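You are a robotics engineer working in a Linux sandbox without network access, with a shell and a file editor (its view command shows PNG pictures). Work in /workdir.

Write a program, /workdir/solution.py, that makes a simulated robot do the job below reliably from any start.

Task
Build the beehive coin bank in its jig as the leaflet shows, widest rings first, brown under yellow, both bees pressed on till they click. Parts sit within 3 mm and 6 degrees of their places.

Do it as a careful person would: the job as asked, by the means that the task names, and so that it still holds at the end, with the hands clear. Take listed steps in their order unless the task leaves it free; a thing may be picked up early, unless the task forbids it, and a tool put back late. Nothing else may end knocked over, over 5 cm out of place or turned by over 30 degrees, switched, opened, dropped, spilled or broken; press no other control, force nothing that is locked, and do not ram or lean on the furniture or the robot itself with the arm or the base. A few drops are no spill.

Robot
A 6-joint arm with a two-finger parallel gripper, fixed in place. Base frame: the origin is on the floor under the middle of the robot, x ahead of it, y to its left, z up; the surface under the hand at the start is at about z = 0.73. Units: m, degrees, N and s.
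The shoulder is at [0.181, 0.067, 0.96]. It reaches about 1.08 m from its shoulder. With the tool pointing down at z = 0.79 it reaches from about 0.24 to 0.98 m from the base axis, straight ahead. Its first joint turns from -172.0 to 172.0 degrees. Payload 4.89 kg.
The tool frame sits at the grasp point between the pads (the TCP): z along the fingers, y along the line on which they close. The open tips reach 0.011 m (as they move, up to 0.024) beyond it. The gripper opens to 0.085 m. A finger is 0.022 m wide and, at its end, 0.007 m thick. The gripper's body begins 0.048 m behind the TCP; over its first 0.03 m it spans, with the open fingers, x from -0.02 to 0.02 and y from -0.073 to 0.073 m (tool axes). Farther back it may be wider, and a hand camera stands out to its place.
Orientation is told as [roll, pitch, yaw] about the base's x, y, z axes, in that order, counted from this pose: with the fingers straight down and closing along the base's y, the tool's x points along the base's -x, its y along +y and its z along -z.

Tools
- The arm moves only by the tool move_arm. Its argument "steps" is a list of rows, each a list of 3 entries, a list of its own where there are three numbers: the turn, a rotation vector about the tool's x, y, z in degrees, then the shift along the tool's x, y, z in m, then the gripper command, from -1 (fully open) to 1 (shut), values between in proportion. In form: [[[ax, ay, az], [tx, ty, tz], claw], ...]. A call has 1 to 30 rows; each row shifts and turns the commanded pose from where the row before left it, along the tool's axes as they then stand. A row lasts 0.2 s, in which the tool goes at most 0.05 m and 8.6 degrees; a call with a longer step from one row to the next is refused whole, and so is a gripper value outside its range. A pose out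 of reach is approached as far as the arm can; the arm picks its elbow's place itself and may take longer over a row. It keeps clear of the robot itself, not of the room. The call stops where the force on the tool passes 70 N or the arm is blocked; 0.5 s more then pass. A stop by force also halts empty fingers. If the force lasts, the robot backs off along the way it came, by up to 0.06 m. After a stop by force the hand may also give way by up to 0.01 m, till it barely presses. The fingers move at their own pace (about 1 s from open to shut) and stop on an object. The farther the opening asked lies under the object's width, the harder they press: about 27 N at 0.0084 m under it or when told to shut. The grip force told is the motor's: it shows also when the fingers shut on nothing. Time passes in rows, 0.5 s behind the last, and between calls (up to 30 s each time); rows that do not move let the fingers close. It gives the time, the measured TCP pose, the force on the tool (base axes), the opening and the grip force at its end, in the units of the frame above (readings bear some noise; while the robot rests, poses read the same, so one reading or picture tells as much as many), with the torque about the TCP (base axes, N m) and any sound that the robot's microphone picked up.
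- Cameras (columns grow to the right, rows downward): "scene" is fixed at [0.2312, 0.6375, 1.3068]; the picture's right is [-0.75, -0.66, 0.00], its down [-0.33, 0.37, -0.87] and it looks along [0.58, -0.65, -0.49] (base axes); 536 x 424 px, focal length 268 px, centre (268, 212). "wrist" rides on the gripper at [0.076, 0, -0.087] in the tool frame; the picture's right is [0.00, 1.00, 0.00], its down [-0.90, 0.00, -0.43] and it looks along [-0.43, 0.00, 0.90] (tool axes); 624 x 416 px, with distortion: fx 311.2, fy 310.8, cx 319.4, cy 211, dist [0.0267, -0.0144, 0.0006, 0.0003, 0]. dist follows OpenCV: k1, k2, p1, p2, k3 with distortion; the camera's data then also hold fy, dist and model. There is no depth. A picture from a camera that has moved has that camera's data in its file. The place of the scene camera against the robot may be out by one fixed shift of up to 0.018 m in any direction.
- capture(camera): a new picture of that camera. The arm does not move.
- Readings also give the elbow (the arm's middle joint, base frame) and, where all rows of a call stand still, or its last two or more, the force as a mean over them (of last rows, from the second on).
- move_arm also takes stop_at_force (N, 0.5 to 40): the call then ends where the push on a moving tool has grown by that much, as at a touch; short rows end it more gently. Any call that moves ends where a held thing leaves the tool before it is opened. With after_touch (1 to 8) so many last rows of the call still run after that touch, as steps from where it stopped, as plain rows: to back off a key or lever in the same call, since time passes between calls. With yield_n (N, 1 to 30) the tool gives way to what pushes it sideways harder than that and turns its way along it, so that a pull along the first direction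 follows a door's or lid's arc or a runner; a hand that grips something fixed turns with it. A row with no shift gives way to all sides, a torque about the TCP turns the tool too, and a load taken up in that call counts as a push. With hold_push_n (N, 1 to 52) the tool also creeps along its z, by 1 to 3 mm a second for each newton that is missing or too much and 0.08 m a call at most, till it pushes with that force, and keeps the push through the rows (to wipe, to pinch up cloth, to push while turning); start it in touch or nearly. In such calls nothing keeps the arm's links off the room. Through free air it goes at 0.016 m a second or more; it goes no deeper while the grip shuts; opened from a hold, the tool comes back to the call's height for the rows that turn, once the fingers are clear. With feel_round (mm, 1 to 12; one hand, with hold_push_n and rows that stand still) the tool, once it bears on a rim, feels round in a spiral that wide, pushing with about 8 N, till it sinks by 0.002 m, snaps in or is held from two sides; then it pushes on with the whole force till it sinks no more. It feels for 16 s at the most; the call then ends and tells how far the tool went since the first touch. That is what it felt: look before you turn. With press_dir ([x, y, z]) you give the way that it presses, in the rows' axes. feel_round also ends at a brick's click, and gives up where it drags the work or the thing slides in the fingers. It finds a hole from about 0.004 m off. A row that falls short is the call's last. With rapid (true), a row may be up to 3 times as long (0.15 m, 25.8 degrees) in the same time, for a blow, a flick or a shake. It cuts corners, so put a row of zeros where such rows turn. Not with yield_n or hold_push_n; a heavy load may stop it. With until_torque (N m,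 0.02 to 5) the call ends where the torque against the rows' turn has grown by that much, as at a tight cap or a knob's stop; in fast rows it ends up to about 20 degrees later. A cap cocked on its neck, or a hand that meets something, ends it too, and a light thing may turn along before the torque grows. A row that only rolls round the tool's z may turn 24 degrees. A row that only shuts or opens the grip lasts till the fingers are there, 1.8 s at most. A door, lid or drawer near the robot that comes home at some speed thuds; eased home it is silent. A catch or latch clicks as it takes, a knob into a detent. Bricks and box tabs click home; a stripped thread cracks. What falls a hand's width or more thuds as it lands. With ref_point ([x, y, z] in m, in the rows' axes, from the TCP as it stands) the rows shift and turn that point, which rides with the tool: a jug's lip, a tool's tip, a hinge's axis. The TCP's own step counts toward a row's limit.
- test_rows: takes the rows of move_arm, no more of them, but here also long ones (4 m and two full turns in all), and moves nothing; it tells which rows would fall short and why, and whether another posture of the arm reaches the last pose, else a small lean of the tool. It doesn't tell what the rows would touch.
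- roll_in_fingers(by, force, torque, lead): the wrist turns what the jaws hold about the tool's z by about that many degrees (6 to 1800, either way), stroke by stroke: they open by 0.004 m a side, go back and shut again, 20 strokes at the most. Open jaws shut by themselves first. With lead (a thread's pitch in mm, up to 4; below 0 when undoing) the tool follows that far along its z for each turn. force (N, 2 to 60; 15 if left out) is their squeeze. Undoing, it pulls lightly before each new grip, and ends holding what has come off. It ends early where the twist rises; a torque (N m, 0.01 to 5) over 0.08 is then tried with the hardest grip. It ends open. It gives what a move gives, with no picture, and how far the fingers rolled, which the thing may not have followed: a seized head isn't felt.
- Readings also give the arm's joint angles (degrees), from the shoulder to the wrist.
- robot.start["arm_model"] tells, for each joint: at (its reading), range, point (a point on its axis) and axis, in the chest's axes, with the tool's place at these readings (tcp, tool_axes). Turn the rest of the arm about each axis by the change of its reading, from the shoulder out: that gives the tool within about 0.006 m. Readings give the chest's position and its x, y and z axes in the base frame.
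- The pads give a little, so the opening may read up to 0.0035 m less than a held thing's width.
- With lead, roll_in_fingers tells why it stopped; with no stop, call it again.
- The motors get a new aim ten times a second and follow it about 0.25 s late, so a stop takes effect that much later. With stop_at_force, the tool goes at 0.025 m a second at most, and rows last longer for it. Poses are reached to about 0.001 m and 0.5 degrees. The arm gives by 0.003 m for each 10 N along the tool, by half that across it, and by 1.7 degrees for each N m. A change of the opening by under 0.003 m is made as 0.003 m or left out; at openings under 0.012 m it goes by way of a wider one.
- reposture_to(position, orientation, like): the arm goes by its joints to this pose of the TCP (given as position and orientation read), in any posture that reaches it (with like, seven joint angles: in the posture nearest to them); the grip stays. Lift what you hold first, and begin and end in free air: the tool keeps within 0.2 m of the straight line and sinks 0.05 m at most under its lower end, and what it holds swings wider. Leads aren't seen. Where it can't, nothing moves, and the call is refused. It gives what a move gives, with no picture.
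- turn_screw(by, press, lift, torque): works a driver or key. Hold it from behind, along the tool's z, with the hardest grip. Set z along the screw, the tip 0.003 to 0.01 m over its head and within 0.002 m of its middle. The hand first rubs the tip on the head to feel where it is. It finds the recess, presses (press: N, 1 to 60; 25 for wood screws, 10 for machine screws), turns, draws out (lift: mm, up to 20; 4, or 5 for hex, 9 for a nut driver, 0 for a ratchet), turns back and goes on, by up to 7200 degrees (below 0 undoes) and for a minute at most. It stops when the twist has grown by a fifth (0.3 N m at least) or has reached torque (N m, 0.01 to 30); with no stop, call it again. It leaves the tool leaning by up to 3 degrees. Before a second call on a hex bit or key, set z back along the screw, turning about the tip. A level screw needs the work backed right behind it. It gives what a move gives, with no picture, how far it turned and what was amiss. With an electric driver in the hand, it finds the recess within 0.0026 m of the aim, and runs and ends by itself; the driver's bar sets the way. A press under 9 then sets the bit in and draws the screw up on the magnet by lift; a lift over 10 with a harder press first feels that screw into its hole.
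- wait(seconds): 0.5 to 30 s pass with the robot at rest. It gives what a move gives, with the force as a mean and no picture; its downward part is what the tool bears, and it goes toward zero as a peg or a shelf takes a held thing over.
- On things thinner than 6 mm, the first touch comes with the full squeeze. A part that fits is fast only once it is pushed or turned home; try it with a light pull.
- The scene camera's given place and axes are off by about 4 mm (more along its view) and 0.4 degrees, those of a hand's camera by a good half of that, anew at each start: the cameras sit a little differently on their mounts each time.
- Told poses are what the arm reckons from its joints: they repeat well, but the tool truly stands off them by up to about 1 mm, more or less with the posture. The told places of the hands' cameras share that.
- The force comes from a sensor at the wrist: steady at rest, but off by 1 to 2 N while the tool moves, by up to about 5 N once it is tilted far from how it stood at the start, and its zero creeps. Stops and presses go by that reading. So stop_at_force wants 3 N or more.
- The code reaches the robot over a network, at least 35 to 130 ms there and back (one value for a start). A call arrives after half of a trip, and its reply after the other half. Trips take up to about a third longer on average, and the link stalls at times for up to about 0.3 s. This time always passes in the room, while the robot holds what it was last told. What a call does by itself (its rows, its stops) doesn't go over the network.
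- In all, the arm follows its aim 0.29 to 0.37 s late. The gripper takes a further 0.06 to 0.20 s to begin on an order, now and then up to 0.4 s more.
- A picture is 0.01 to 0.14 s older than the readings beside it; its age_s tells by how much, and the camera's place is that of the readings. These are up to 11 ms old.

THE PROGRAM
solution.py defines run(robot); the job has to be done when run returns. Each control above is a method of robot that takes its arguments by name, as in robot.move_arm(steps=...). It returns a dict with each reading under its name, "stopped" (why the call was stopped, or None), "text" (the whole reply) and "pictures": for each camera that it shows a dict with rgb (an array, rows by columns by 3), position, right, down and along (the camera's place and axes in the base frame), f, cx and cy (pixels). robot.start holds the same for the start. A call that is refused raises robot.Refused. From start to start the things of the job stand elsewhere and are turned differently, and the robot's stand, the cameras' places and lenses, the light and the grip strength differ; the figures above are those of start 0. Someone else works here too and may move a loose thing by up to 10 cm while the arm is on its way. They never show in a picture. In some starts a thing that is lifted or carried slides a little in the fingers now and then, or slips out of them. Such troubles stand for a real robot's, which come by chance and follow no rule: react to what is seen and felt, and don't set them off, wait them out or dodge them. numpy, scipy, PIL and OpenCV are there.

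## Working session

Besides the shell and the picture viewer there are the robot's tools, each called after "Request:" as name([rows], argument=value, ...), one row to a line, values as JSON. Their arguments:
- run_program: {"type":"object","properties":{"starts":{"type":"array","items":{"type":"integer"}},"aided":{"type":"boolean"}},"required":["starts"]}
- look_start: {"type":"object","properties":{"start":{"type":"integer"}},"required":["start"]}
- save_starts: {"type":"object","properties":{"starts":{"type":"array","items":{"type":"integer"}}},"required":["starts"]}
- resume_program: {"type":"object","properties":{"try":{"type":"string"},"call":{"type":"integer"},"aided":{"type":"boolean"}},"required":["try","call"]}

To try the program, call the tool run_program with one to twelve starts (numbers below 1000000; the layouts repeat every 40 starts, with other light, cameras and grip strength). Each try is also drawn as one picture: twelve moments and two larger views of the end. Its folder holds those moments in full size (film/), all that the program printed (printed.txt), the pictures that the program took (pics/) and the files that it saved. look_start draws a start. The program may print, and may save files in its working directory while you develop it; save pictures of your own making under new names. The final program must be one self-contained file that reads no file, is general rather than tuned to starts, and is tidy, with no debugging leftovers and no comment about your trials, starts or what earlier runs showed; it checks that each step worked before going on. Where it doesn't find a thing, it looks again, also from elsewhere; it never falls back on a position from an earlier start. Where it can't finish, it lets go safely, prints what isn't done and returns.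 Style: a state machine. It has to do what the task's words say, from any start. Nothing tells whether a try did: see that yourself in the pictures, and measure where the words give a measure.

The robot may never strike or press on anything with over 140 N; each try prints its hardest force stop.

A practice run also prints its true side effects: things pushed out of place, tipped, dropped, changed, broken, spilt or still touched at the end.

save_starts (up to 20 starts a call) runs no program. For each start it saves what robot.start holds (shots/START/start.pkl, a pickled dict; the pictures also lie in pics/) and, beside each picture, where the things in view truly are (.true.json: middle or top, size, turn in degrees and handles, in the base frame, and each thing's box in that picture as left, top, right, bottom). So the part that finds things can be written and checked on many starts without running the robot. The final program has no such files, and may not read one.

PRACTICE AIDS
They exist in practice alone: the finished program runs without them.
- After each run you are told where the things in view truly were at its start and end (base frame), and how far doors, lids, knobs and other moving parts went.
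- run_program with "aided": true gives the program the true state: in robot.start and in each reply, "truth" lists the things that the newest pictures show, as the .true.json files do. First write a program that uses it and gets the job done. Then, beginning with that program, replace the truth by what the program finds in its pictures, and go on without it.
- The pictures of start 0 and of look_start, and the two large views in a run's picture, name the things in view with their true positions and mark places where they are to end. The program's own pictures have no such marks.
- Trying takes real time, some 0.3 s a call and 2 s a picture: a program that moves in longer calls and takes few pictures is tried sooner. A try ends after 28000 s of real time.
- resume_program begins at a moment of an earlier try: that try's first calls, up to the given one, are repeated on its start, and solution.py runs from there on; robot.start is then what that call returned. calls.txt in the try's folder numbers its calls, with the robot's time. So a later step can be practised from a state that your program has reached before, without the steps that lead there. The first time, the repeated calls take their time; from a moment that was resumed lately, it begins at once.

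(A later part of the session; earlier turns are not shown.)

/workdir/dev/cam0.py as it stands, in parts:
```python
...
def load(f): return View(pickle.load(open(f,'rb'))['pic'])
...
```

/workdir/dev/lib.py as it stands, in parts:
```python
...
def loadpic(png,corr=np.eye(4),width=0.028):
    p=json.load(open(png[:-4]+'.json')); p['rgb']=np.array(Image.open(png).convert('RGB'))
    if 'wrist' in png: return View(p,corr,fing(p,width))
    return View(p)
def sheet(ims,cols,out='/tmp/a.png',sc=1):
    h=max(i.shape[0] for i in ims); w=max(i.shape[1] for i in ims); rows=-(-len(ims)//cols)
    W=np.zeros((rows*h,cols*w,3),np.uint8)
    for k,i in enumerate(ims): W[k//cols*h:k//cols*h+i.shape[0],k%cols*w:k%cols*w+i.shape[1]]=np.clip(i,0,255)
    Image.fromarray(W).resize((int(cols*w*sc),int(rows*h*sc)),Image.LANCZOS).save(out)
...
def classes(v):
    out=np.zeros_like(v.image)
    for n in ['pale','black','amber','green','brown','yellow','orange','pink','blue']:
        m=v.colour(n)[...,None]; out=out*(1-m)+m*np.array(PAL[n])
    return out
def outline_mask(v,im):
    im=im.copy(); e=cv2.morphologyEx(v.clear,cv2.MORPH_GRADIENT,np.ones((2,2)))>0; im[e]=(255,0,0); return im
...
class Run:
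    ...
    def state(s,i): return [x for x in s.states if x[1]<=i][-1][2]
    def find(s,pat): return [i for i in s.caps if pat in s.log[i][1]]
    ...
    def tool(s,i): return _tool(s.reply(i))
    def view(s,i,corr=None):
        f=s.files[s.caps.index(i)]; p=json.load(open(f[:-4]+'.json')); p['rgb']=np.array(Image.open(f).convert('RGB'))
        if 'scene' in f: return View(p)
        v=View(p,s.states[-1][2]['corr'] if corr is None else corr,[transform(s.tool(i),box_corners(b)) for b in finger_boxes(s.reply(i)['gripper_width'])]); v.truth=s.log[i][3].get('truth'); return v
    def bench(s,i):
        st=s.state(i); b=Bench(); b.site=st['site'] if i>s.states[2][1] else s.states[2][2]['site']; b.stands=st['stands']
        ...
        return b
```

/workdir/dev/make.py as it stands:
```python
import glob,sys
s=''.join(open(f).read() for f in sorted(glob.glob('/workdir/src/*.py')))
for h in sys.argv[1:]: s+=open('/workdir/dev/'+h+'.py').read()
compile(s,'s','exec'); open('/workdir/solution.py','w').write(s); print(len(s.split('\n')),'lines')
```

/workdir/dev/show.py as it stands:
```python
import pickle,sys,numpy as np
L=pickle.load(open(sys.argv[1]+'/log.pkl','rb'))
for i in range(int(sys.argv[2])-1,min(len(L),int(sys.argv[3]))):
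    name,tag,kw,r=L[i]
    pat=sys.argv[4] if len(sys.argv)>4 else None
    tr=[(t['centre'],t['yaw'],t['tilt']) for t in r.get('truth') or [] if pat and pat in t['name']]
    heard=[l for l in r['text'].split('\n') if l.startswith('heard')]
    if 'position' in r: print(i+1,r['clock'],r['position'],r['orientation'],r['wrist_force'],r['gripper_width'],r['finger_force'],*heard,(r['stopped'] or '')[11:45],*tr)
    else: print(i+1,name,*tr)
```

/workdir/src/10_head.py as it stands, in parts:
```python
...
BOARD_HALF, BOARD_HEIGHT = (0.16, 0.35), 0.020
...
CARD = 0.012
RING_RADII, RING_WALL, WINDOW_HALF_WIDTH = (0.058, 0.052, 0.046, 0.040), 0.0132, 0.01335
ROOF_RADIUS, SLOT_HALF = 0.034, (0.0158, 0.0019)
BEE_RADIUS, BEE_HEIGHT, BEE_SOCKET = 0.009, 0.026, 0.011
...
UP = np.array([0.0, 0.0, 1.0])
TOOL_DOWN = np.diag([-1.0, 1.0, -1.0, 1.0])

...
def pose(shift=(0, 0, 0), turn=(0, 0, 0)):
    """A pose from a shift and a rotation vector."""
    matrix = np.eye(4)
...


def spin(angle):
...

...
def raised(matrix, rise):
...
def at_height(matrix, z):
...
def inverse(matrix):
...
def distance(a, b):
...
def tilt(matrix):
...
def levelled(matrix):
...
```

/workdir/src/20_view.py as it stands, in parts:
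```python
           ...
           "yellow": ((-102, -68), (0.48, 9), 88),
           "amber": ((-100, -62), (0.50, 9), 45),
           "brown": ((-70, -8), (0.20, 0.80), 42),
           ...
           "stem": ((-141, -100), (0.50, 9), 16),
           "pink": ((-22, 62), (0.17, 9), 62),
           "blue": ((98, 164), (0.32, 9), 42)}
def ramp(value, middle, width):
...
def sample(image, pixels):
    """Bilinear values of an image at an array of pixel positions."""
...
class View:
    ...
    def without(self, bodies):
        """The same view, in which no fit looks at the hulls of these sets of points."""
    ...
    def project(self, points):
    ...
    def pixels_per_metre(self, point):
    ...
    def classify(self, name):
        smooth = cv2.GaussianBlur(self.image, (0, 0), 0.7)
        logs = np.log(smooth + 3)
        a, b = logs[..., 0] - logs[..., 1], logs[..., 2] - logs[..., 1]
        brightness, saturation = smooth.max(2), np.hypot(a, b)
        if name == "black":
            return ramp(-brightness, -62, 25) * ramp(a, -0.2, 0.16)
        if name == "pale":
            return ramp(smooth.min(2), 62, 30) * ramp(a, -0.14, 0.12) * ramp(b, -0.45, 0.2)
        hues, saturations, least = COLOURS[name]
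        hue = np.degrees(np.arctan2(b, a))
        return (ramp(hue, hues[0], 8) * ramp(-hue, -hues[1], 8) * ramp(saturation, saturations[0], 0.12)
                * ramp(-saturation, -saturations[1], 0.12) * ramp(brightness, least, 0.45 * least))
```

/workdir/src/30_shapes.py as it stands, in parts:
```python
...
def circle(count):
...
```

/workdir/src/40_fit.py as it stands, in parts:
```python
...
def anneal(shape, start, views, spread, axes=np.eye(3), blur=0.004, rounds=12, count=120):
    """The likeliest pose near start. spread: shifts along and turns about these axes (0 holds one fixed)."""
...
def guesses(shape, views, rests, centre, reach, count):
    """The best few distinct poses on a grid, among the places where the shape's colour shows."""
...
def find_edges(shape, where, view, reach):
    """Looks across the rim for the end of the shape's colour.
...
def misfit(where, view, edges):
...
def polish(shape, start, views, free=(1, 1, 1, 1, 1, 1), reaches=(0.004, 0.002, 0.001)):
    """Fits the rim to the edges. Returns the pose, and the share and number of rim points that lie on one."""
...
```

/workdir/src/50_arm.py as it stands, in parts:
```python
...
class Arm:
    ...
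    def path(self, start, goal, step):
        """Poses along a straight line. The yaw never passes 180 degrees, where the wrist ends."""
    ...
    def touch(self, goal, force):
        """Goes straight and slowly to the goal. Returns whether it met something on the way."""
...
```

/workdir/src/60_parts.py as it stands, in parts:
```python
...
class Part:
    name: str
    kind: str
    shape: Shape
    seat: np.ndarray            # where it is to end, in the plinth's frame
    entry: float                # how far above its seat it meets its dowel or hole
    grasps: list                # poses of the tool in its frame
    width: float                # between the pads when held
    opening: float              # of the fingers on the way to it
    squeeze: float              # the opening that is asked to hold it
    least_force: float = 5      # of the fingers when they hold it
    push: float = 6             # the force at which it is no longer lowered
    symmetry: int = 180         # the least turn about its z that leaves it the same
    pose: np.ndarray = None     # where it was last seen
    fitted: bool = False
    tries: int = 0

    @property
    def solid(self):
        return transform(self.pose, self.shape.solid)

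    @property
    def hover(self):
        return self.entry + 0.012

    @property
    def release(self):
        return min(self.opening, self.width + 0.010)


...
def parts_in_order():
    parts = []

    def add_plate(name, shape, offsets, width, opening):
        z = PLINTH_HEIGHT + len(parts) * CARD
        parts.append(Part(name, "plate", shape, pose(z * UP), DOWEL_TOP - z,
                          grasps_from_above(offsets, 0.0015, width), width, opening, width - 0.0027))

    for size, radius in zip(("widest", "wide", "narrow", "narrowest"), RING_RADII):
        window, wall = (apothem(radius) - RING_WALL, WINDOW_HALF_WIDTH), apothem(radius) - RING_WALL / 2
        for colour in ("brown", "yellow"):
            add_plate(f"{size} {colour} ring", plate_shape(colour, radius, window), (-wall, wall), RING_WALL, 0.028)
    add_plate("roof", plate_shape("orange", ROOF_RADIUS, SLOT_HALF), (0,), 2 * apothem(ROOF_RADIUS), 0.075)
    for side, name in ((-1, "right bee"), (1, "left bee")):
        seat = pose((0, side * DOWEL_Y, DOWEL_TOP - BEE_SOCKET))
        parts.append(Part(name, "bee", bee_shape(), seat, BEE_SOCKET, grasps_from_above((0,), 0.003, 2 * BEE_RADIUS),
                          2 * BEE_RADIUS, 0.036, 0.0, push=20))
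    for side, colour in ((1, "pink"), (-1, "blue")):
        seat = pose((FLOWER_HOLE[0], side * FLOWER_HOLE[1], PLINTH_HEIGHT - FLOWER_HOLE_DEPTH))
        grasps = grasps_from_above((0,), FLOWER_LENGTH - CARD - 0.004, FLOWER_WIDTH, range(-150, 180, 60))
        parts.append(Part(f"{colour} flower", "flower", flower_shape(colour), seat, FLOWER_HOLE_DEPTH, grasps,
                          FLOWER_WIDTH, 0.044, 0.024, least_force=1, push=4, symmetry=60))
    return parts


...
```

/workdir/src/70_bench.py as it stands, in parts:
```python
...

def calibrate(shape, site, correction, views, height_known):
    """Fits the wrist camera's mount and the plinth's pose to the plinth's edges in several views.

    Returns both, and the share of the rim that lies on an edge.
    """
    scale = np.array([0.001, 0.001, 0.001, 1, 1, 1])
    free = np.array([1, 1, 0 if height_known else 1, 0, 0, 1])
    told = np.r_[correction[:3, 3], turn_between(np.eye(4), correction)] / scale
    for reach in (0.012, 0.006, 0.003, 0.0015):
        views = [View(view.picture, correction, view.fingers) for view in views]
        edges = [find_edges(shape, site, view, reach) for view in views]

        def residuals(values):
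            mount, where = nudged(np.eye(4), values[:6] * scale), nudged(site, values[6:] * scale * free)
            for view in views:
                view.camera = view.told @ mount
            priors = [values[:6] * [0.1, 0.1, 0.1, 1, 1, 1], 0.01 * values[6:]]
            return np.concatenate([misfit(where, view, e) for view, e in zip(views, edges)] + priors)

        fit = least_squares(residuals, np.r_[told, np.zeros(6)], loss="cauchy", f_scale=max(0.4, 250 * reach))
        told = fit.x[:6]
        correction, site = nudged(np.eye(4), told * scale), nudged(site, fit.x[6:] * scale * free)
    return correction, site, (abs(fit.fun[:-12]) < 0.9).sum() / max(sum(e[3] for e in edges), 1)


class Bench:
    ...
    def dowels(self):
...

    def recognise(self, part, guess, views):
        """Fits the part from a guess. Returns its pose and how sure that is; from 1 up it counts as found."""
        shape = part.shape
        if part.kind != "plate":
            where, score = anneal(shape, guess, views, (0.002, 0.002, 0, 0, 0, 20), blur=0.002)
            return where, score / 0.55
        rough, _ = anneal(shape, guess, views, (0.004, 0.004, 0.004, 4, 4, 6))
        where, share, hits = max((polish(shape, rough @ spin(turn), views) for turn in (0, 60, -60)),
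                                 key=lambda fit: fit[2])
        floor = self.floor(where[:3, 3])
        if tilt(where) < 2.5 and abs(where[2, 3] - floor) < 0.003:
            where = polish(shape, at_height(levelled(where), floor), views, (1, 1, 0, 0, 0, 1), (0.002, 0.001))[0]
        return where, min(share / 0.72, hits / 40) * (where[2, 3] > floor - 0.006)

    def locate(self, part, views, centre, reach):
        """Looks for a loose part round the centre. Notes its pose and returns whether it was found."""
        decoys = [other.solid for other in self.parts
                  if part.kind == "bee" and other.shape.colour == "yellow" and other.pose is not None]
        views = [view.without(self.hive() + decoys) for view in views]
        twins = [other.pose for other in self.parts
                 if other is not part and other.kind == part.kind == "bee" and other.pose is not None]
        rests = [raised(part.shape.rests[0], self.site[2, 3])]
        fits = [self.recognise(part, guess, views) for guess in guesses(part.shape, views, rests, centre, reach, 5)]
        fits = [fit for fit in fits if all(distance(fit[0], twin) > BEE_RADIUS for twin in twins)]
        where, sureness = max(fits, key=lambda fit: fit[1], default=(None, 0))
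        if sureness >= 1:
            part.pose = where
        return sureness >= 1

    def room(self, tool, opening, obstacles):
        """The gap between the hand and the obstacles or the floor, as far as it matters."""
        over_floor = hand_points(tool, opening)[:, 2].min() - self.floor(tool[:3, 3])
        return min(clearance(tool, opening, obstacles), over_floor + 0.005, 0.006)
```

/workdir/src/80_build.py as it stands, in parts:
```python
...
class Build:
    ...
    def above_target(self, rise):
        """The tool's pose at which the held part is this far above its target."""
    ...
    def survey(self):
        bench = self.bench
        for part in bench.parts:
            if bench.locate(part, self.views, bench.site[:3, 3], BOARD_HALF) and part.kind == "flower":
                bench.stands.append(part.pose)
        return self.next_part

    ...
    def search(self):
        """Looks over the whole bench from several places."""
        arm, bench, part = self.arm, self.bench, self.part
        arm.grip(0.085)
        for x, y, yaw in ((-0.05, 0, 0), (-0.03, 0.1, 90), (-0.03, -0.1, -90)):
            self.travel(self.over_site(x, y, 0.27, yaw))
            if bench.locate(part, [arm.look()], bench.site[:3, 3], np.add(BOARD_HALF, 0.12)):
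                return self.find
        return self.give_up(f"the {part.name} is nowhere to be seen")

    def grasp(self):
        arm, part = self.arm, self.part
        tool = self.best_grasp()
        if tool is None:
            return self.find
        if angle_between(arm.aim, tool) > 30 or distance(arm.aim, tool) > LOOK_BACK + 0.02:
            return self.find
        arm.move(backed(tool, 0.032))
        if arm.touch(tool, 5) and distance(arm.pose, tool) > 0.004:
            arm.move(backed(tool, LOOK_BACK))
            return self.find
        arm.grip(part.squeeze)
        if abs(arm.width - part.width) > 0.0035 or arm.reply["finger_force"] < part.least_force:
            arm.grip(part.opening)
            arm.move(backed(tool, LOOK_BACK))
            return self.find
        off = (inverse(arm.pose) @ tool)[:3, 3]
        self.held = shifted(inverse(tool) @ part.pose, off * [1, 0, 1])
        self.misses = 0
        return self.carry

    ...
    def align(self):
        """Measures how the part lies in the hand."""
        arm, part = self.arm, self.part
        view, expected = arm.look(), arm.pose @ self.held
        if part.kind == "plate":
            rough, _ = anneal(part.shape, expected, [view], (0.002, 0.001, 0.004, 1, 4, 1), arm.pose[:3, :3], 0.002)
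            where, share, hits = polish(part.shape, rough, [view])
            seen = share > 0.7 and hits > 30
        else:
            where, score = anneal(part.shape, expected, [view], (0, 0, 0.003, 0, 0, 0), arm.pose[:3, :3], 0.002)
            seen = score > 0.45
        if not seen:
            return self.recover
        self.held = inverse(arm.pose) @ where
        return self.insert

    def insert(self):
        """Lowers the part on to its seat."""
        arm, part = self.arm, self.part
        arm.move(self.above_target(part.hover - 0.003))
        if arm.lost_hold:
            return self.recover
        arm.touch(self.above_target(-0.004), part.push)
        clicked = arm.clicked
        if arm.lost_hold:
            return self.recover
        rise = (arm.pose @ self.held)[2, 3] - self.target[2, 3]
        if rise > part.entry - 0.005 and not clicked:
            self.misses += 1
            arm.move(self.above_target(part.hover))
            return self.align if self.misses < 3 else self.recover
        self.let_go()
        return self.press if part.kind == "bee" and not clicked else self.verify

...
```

```bash
cd /workdir && cat > /tmp/t.py <<'E'
import sys; sys.path.insert(0,'/workdir/dev')
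from lib import *
for d in sys.argv[1:]:
  r=Run(d)
  for i in r.find('calibrate')+r.find('find:'):
    v=r.view(i); st=r.state(i+1); b=r.bench(i+1)
    if st['part'] is None: sh,W=b.plinth,b.site
    else:
        part=next(p for p in b.parts if p.name==st['part']); sh,W=part.shape,part.pose
        if part.kind!='plate': continue
    W=polish(sh,W,[v],(1,1,0,0,0,1),(0.002,0.001))[0]
    e=find_edges(sh,W,v,0.001); m=-misfit(W,v,e); P=e[0]
    ppm=v.pixels_per_metre(W[:3,3])/1000
    hole=(np.hypot(P[:,0],abs(P[:,1])-.022)<.005)|(np.hypot(P[:,0]+.036,abs(P[:,1])-.068)<.005)
    win=~hole&(abs(P[:,1])<.0136)&(abs(P[:,0])<abs(sh.rim[0][:,0]).max()-.005); wl=win&(abs(P[:,1])>.0133)
    f=lambda k:round(float(np.mean(np.clip(m[k],-1.5,1.5))),2) if k.any() else None
    print(i,st['part'],round(ppm,1),'outer',f(~hole&~win),'winlong',f(wl),'winshort',f(win&~wl),'hole',f(hole),'z6',round((polish(sh,W,[v])[0]-W)[2,3]*1000,2))
E
python3 /tmp/t.py runs/009_start4 runs/009_start14
```

```text
2 None 0.8 outer -0.09 winlong None winshort None hole 0.04 z6 -0.23
4 None 0.8 outer -0.03 winlong None winshort None hole 0.01 z6 -0.27
6 None 0.8 outer 0.07 winlong None winshort None hole 0.0 z6 -0.07
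9 None 1.3 outer 0.07 winlong None winshort None hole -0.08 z6 1.01
11 None 1.3 outer -0.07 winlong None winshort None hole -0.08 z6 0.0
18 widest brown ring 1.6 outer 0.35 winlong 0.0 winshort -0.28 hole 0.04 z6 0.56
29 widest brown ring 1.6 outer 0.35 winlong -0.04 winshort -0.29 hole -0.0 z6 0.6
43 widest yellow ring 1.6 outer 0.58 winlong -0.05 winshort -0.23 hole 0.04 z6 0.99
57 wide brown ring 1.6 outer 0.19 winlong -0.07 winshort -0.15 hole -0.01 z6 0.33
71 wide yellow ring 1.6 outer 0.34 winlong 0.07 winshort -0.12 hole 0.07 z6 0.64
85 narrow brown ring 1.6 outer 0.34 winlong -0.03 winshort -0.25 hole -0.01 z6 0.74
99 narrow yellow ring 1.6 outer 0.48 winlong 0.04 winshort -0.12 hole 0.02 z6 1.04
113 narrowest brown ring 1.6 outer 0.33 winlong -0.03 winshort -0.19 hole -0.07 z6 0.79
127 narrowest yellow ring 1.6 outer 0.3 winlong -0.04 winshort -0.15 hole -0.01 z6 0.74
138 narrowest yellow ring 1.6 outer 0.41 winlong 0.13 winshort -0.13 hole -0.06 z6 1.01
152 roof 1.7 outer 0.4 winlong None winshort 0.31 hole 0.01 z6 1.21
2 None 0.8 outer -0.09 winlong None winshort None hole 0.1 z6 0.06
4 None 0.8 outer -0.07 winlong None winshort None hole 0.01 z6 -0.23
6 None 0.8 outer 0.05 winlong None winshort None hole 0.1 z6 0.3
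9 None 1.3 outer 0.05 winlong None winshort None hole -0.03 z6 -0.04
11 None 1.4 outer -0.04 winlong None winshort None hole -0.0 z6 -0.2
18 widest brown ring 1.6 outer 0.54 winlong 0.01 winshort -0.43 hole 0.08 z6 0.84
32 widest yellow ring 1.6 outer 0.56 winlong 0.02 winshort -0.31 hole 0.07 z6 0.9
46 wide brown ring 1.6 outer 0.35 winlong 0.01 winshort -0.32 hole 0.03 z6 0.49
60 wide yellow ring 1.6 outer 0.49 winlong 0.08 winshort -0.14 hole 0.09 z6 0.92
74 narrow brown ring 1.6 outer 0.32 winlong 0.05 winshort -0.16 hole 0.04 z6 0.62
88 narrow yellow ring 1.6 outer 0.56 winlong 0.0 winshort -0.28 hole 0.05 z6 1.15
102 narrowest brown ring 1.6 outer 0.34 winlong -0.03 winshort -0.23 hole 0.01 z6 0.92
116 narrowest yellow ring 1.6 outer 0.4 winlong 0.21 winshort -0.15 hole 0.03 z6 1.08
130 roof 1.7 outer 0.52 winlong None winshort 0.25 hole -0.01 z6 1.56
```

```bash
cd /workdir && sed -i 's/RING_RADII, RING_WALL, WINDOW_HALF_WIDTH = (0.058, 0.052, 0.046, 0.040), 0.0132, 0.01335/RING_RADII, RING_WALL, WINDOW_HALF_WIDTH = (0.0583, 0.0523, 0.0463, 0.0403), 0.0133, 0.01335/; s/ROOF_RADIUS, SLOT_HALF = 0.034, (0.0158, 0.0019)/ROOF_RADIUS, SLOT_HALF = 0.0343, (0.0158, 0.0018)/' src/10_head.py && python3 dev/show.py runs/009_start14 194 204 blue | cut -c1-220; python3 dev/show.py runs/009_start14 150 153 | cut -c1-220;  python3 dev/show.py runs/009_start14 164 172 | cut -c1-220; cat > /tmp/t.py <<'E'
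import sys; sys.path.insert(0,'/workdir/dev')
from lib import *
ims=[]
for d in sys.argv[1:]:
  r=Run(d)
  for i in r.find('align:roof')+r.find('align:narrowest brown'):
    v=r.view(i); st=r.state(i); b=r.bench(i); part=next(p for p in b.parts if p.name==st['part']); T=r.tool(i)
    rough,s=anneal(part.shape,T@st['held'],[v],(0.002,0.001,0.004,1,4,1),T[:3,:3],0.002); W,share,hits=polish(part.shape,rough,[v]); print(s,share,hits,(inverse(T)@W)[:3,3]*1000)
    ims+=[outline_mask(v,v.image*1.3),classes(v)]
sheet(ims,4,sc=0.6)
E
python3 /tmp/t.py runs/009_start4 runs/009_start14
```

```text
194 339.9 [0.805, 0.044, 0.8419] [-0.1, 0.0, 83.3] [-0.1, -0.1, -0.3] 0.0445 0.0  ([0.805, 0.045, 0.776], -90.0, 0)
195 342.1 [0.8047, 0.0443, 0.8093] [-0.1, 0.0, 83.3] [0.0, 0.2, 0.1] 0.0445 0.0  ([0.805, 0.045, 0.776], -90.0, 0)
196 344.0 [0.8047, 0.0444, 0.8098] [-0.1, 0.0, 83.3] [0.4, 0.1, 0.4] 0.0257 3.9 row 1: the held thing left the too ([0.805, 0.045, 0.776], -90.0, 0)
197 344.9 [0.8048, 0.0442, 0.8096] [-0.1, 0.0, 83.3] [0.1, 0.1, 0.2] 0.025 1.7  ([0.805, 0.045, 0.776], -90.0, 0)
198 346.5 [0.8049, 0.0442, 0.8256] [-0.1, 0.0, 83.3] [0.0, -0.1, -0.6] 0.025 1.9  ([0.805, 0.045, 0.792], -90.0, 0)
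199 350.5 [0.6544, -0.0686, 0.8393] [0.0, -0.1, 90.0] [-0.2, 0.1, -0.2] 0.025 1.9  ([0.654, -0.068, 0.806], -84.0, 0)
200 capture ([0.654, -0.068, 0.806], -84.0, 0)
201 351.8 [0.6542, -0.0687, 0.8367] [0.0, -0.1, 90.0] [0.4, 0.2, -0.2] 0.025 1.9  ([0.654, -0.068, 0.803], -84.0, 0)
202 353.6 [0.6544, -0.0685, 0.8129] [0.0, -0.1, 90.0] [0.0, 0.1, 2.4] 0.025 2.1 row 5: the held thing left the too ([0.654, -0.068, 0.782], -82.0, 0)
203 354.9 [0.6544, -0.0685, 0.8128] [0.0, -0.1, 90.0] [-0.3, 0.1, 0.0] 0.0367 0.0  ([0.654, -0.068, 0.782], -83.0, 0)
204 356.3 [0.6544, -0.0685, 0.8211] [0.0, -0.1, 90.0] [-0.2, 0.3, -0.3] 0.0367 0.0  ([0.654, -0.068, 0.782], -83.0, 0)
150 capture
151 279.2 [0.6908, -0.0215, 0.9258] [0.3, -0.1, 90.0] [-0.2, -0.3, 0.5] 0.0183 25.6 
152 281.0 [0.69, -0.0221, 0.9043] [-0.1, 0.2, 90.0] [-0.6, 0.4, 5.9] 0.0183 25.6 heard: snap 
153 282.6 [0.6901, -0.0221, 0.9043] [0.0, 0.2, 90.0] [-0.3, -0.2, -0.3] 0.0281 0.1 
164 capture
165 298.6 [0.6892, 0.0223, 0.9269] [-0.3, 0.0, 89.9] [0.2, -0.1, 0.0] 0.0183 25.8 
166 300.3 [0.6899, 0.0224, 0.9051] [-0.4, 0.0, 89.9] [-0.4, 0.3, 6.0] 0.0183 26.2 
167 302.1 [0.6899, 0.0224, 0.9053] [-0.3, 0.0, 89.9] [0.5, -0.1, -0.1] 0.0281 0.0 
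168 303.2 [0.6897, 0.0225, 0.9432] [-0.3, 0.0, 89.9] [0.2, 0.2, 0.0] 0.0281 0.0 
169 304.6 [0.6897, 0.0225, 0.9432] [-0.3, 0.0, 90.4] [-0.1, 0.2, -0.5] 0.0 21.4 
170 305.7 [0.6904, 0.0219, 0.9423] [0.4, 0.1, 90.4] [0.0, -0.4, -0.8] 0.0 21.1 
171 308.0 [0.6906, 0.0221, 0.9277] [-0.1, -0.3, 90.0] [-1.2, -0.3, 3.6] 0.0 16.2 heard: snap row 7: the force on the tool chang
172 309.2 [0.6903, 0.0224, 0.9414] [-0.1, -0.3, 89.9] [0.3, 0.0, -0.2] 0.0 21.1 
0.8158204593503174 0.5142857142857142 36 [13.17  0.01  5.85]
0.8065010374847267 1.0 56 [ -1.35 -27.83  25.96]
0.8458646552866688 0.9857142857142858 69 [-0.23  0.07 19.82]
0.8020743385298787 0.9827586206896551 57 [ -1.23 -28.02  25.57]
```

View /tmp/a.png

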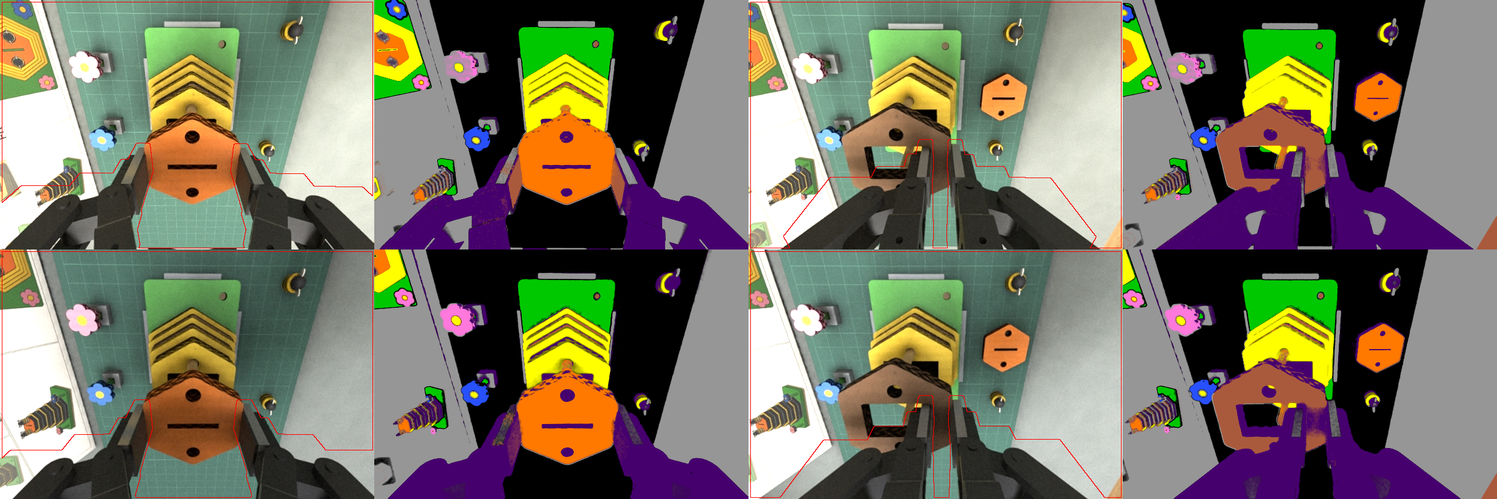

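```bash
cd /workdir && cat > /tmp/t.py <<'E'
import sys; sys.path.insert(0,'/workdir/dev')
from lib import *
def show(v,T,tag):
    out=[]
    for t in T:
        if 'flower' in t['name']:
            px=v.project(np.array(t['centre'])+[0,0,.026]+0.0105*circle(6)[:,[1,0,2]]); ok=sample(v.clear,px)>.99
            if ok.sum()>3: rgb=np.median(sample(v.image,px[ok]),0); l=np.log(rgb+3); out.append((t['name'][0],rgb.round().astype(int).tolist(),round(float(np.degrees(np.arctan2(l[2]-l[1],l[0]-l[1])))),round(float(np.hypot(l[2]-l[1],l[0]-l[1])),2)))
    if out: print(tag,*out)
r=Run('runs/009_start4')
for i in r.caps[1:9]+r.caps[-12:]: v=r.view(i); show(v,v.truth,i)
for s in range(40):
    show(loadpic(f'shots/{s}/pics/000_wrist.png',width=0.085),json.load(open(f'shots/{s}/pics/000_scene.true.json'))['things'],f's{s}')
E
python3 /tmp/t.py
```

```text
2 ('p', [255, 211, 225], 19, 0.2) ('b', [112, 160, 229], 135, 0.5)
4 ('p', [254, 219, 233], 23, 0.16) ('b', [117, 169, 242], 135, 0.5)
6 ('p', [254, 220, 233], 22, 0.16) ('b', [117, 173, 246], 138, 0.52)
26 ('p', [255, 205, 218], 16, 0.22) ('b', [110, 160, 226], 137, 0.5)
149 ('p', [254, 211, 225], 19, 0.19) ('b', [112, 165, 237], 136, 0.52)
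157 ('p', [255, 220, 237], 26, 0.16) ('b', [116, 169, 242], 137, 0.51)
161 ('p', [255, 207, 221], 18, 0.21) ('b', [109, 160, 230], 137, 0.52)
164 ('p', [254, 206, 219], 16, 0.22) ('b', [112, 159, 226], 134, 0.48)
166 ('b', [107, 157, 227], 136, 0.52)
174 ('p', [255, 197, 210], 15, 0.27) ('b', [105, 153, 222], 136, 0.52)
185 ('p', [255, 195, 208], 13, 0.27) ('b', [104, 153, 220], 137, 0.52)
188 ('p', [255, 208, 221], 17, 0.21) ('b', [112, 161, 228], 136, 0.49)
190 ('b', [110, 163, 234], 137, 0.52)
192 ('p', [254, 218, 233], 23, 0.16)
s2 ('p', [255, 237, 225], -36, 0.09)
s3 ('p', [250, 202, 197], -6, 0.21)
s6 ('p', [213, 157, 167], 11, 0.3) ('b', [91, 117, 150], 134, 0.34)
s7 ('b', [84, 122, 155], 147, 0.43)
s8 ('p', [233, 177, 172], -6, 0.27) ('b', [105, 134, 174], 133, 0.35)
s9 ('p', [227, 166, 175], 10, 0.31) ('b', [87, 127, 178], 137, 0.5)
s10 ('p', [249, 182, 192], 11, 0.32) ('b', [99, 137, 194], 133, 0.47)
s12 ('p', [214, 152, 138], -17, 0.35)
s13 ('p', [244, 187, 204], 18, 0.28) ('b', [104, 142, 194], 134, 0.43)
s14 ('p', [241, 201, 207], 10, 0.19) ('b', [100, 145, 197], 141, 0.47)
s16 ('p', [226, 176, 176], -1, 0.24) ('b', [187, 204, 221], 139, 0.12)
s18 ('b', [92, 117, 152], 132, 0.35)
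s21 ('p', [226, 203, 190], -32, 0.12) ('b', [94, 141, 125], -163, 0.41)
s24 ('p', [216, 156, 163], 7, 0.32) ('b', [82, 118, 168], 135, 0.49)
s25 ('p', [201, 149, 135], -18, 0.31) ('b', [159, 174, 189], 138, 0.12)
s26 ('p', [227, 175, 182], 9, 0.26)
s27 ('p', [255, 183, 189], 6, 0.33) ('b', [98, 136, 191], 134, 0.46)
s28 ('p', [253, 237, 223], -43, 0.09) ('b', [138, 176, 223], 136, 0.33)
s30 ('p', [254, 218, 227], 16, 0.16)
s31 ('p', [225, 159, 162], 3, 0.34) ('b', [92, 121, 159], 134, 0.38)
s36 ('p', [242, 177, 165], -12, 0.32) ('b', [124, 141, 167], 128, 0.21)
s37 ('p', [253, 194, 207], 13, 0.27) ('b', [104, 150, 208], 139, 0.48)
s38 ('p', [242, 175, 183], 8, 0.32) ('b', [94, 131, 188], 132, 0.48)
s39 ('p', [250, 216, 191], -41, 0.19) ('b', [163, 185, 221], 127, 0.22)
```

```bash
cd /workdir && python3 - <<'E'
p='/workdir/src/20_view.py'; s=open(p).read()
s=s.replace('"pink": ((-22, 62), (0.17, 9), 62)','"pink": ((-18, 62), (0.12, 9), 62)')
s=s.replace('return ramp(-brightness, -62, 25) * ramp(a, -0.2, 0.16)','return ramp(-brightness, -88, 40) * ramp(a, -0.18, 0.14) * ramp(-saturation, -0.6, 0.3)')
s=s.replace('return ramp(smooth.min(2), 62, 30)','return ramp(smooth.min(2), 70, 40)')
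s=s.replace('"amber": ((-100, -62), (0.50, 9), 45)','"amber": ((-104, -58), (0.46, 9), 40)')
open(p,'w').write(s)
p='/workdir/src/40_fit.py'; s=open(p).read()
s+='''

def best_polish(shape, starts, views):
    return max((polish(shape, start, views) for start in starts), key=lambda fit: fit[1] * fit[2])
'''
open(p,'w').write(s)
p='/workdir/src/70_bench.py'; s=open(p).read()
old=s[s.index('    def recognise('):s.index('    def room(')]
new='''    def recognise(self, part, guess, views):
        """Fits the part from a guess. Returns its pose and how sure that is, where 1 is sure enough."""
        shape = part.shape
        if part.kind != "plate":
            where, score = anneal(shape, guess, views, (0.002, 0.002, 0, 0, 0, 20), blur=0.002)
            if part.kind == "flower":
                where = polish(shape, where, views, FLAT, (0.002, 0.001))[0]
            return where, score / 0.52
        rough, _ = anneal(shape, guess, views, (0.004, 0.004, 0.004, 4, 4, 6))
        where, share, hits = best_polish(shape, [rough @ spin(turn) for turn in (0, 60, -60)], views)
        floor = self.floor(where[:3, 3])
        if tilt(where) < 2.5 and abs(where[2, 3] - floor) < 0.003:
            where = polish(shape, at_height(levelled(where), floor), views, FLAT, (0.002, 0.001))[0]
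        return where, min(share / 0.72, hits / 40) * (where[2, 3] > floor - 0.006)

    def locate(self, part, views, centre, reach, least=1.0):
        """Looks for a loose part round the centre. Notes its pose and returns whether it was found."""
        hidden, taken = self.dowels(), list(part.ruled_out)
        if part.kind == "bee":
            known = [other for other in self.parts if other is not part and other.pose is not None]
            hidden += [other.solid for other in known if other.fitted or other.shape.colour == "yellow"]
            taken += [other.pose for other in known if other.kind == "bee"]
        views = [view.without(hidden) for view in views]
        rests = [raised(part.shape.rests[0], self.site[2, 3])]
        fits = []
        for guess in guesses(part.shape, views, rests, centre, reach, 5):
            where, sureness = self.recognise(part, guess, views)
            if sureness >= least and all(distance(where, other) > 0.01 for other in taken):
                fits.append((sureness, where))
                if sureness > 1.25:
                    break
        if fits:
            part.pose = max(fits, key=lambda fit: fit[0])[1]
        return bool(fits)

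'''
s=s.replace(old,new); open(p,'w').write(s)
p='/workdir/src/10_head.py'; s=open(p).read()
s=s.replace("TOOL_DOWN = np.diag","FLAT = (1, 1, 0, 0, 0, 1)       # the freedoms of a thing on a level floor\nTOOL_DOWN = np.diag")
open(p,'w').write(s)
p='/workdir/src/60_parts.py'; s=open(p).read()
s=s.replace("    fitted: bool = False\n","    ruled_out: list = field(default_factory=list)\n    fitted: bool = False\n")
s=s.replace("0.044, 0.024, least_force=1, push=4","0.044, 0.0225, least_force=1, push=4").replace("push=20","push=25").replace("FLOWER_WIDTH, 0.044","FLOWER_WIDTH, 0.044")
open(p,'w').write(s)
p='/workdir/src/80_build.py'; s=open(p).read()
s=s.replace("(1, 1, 0, 0, 0, 1)","FLAT")
s=s.replace("bench.locate(part, self.views, bench.site[:3, 3], BOARD_HALF)","bench.locate(part, self.views, bench.site[:3, 3], BOARD_HALF, 0.6)")
s=s.replace("np.add(BOARD_HALF, 0.12))","np.add(BOARD_HALF, 0.12), 0.6)")
s=s.replace('''            rough, _ = anneal(part.shape, expected, [view], (0.002, 0.001, 0.004, 1, 4, 1), arm.pose[:3, :3], 0.002)
            where, share, hits = polish(part.shape, rough, [view])
''','''            rough, _ = anneal(part.shape, expected, [view], (0.002, 0.001, 0.004, 1, 4, 1), arm.pose[:3, :3], 0.002)
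            where, share, hits = best_polish(part.shape, [expected, raised(expected, -0.005), rough], [view])
''')
s=s.replace("arm.touch(self.above_target(-0.004), part.push)","arm.touch(self.above_target(-0.002 - 0.0004 * part.push), part.push)")
s=s.replace("abs(arm.width - part.width) > 0.0035","abs(arm.width - part.width) > 0.0045")
open(p,'w').write(s)
E
python3 dev/make.py hook
```

```text
1156 lines
```

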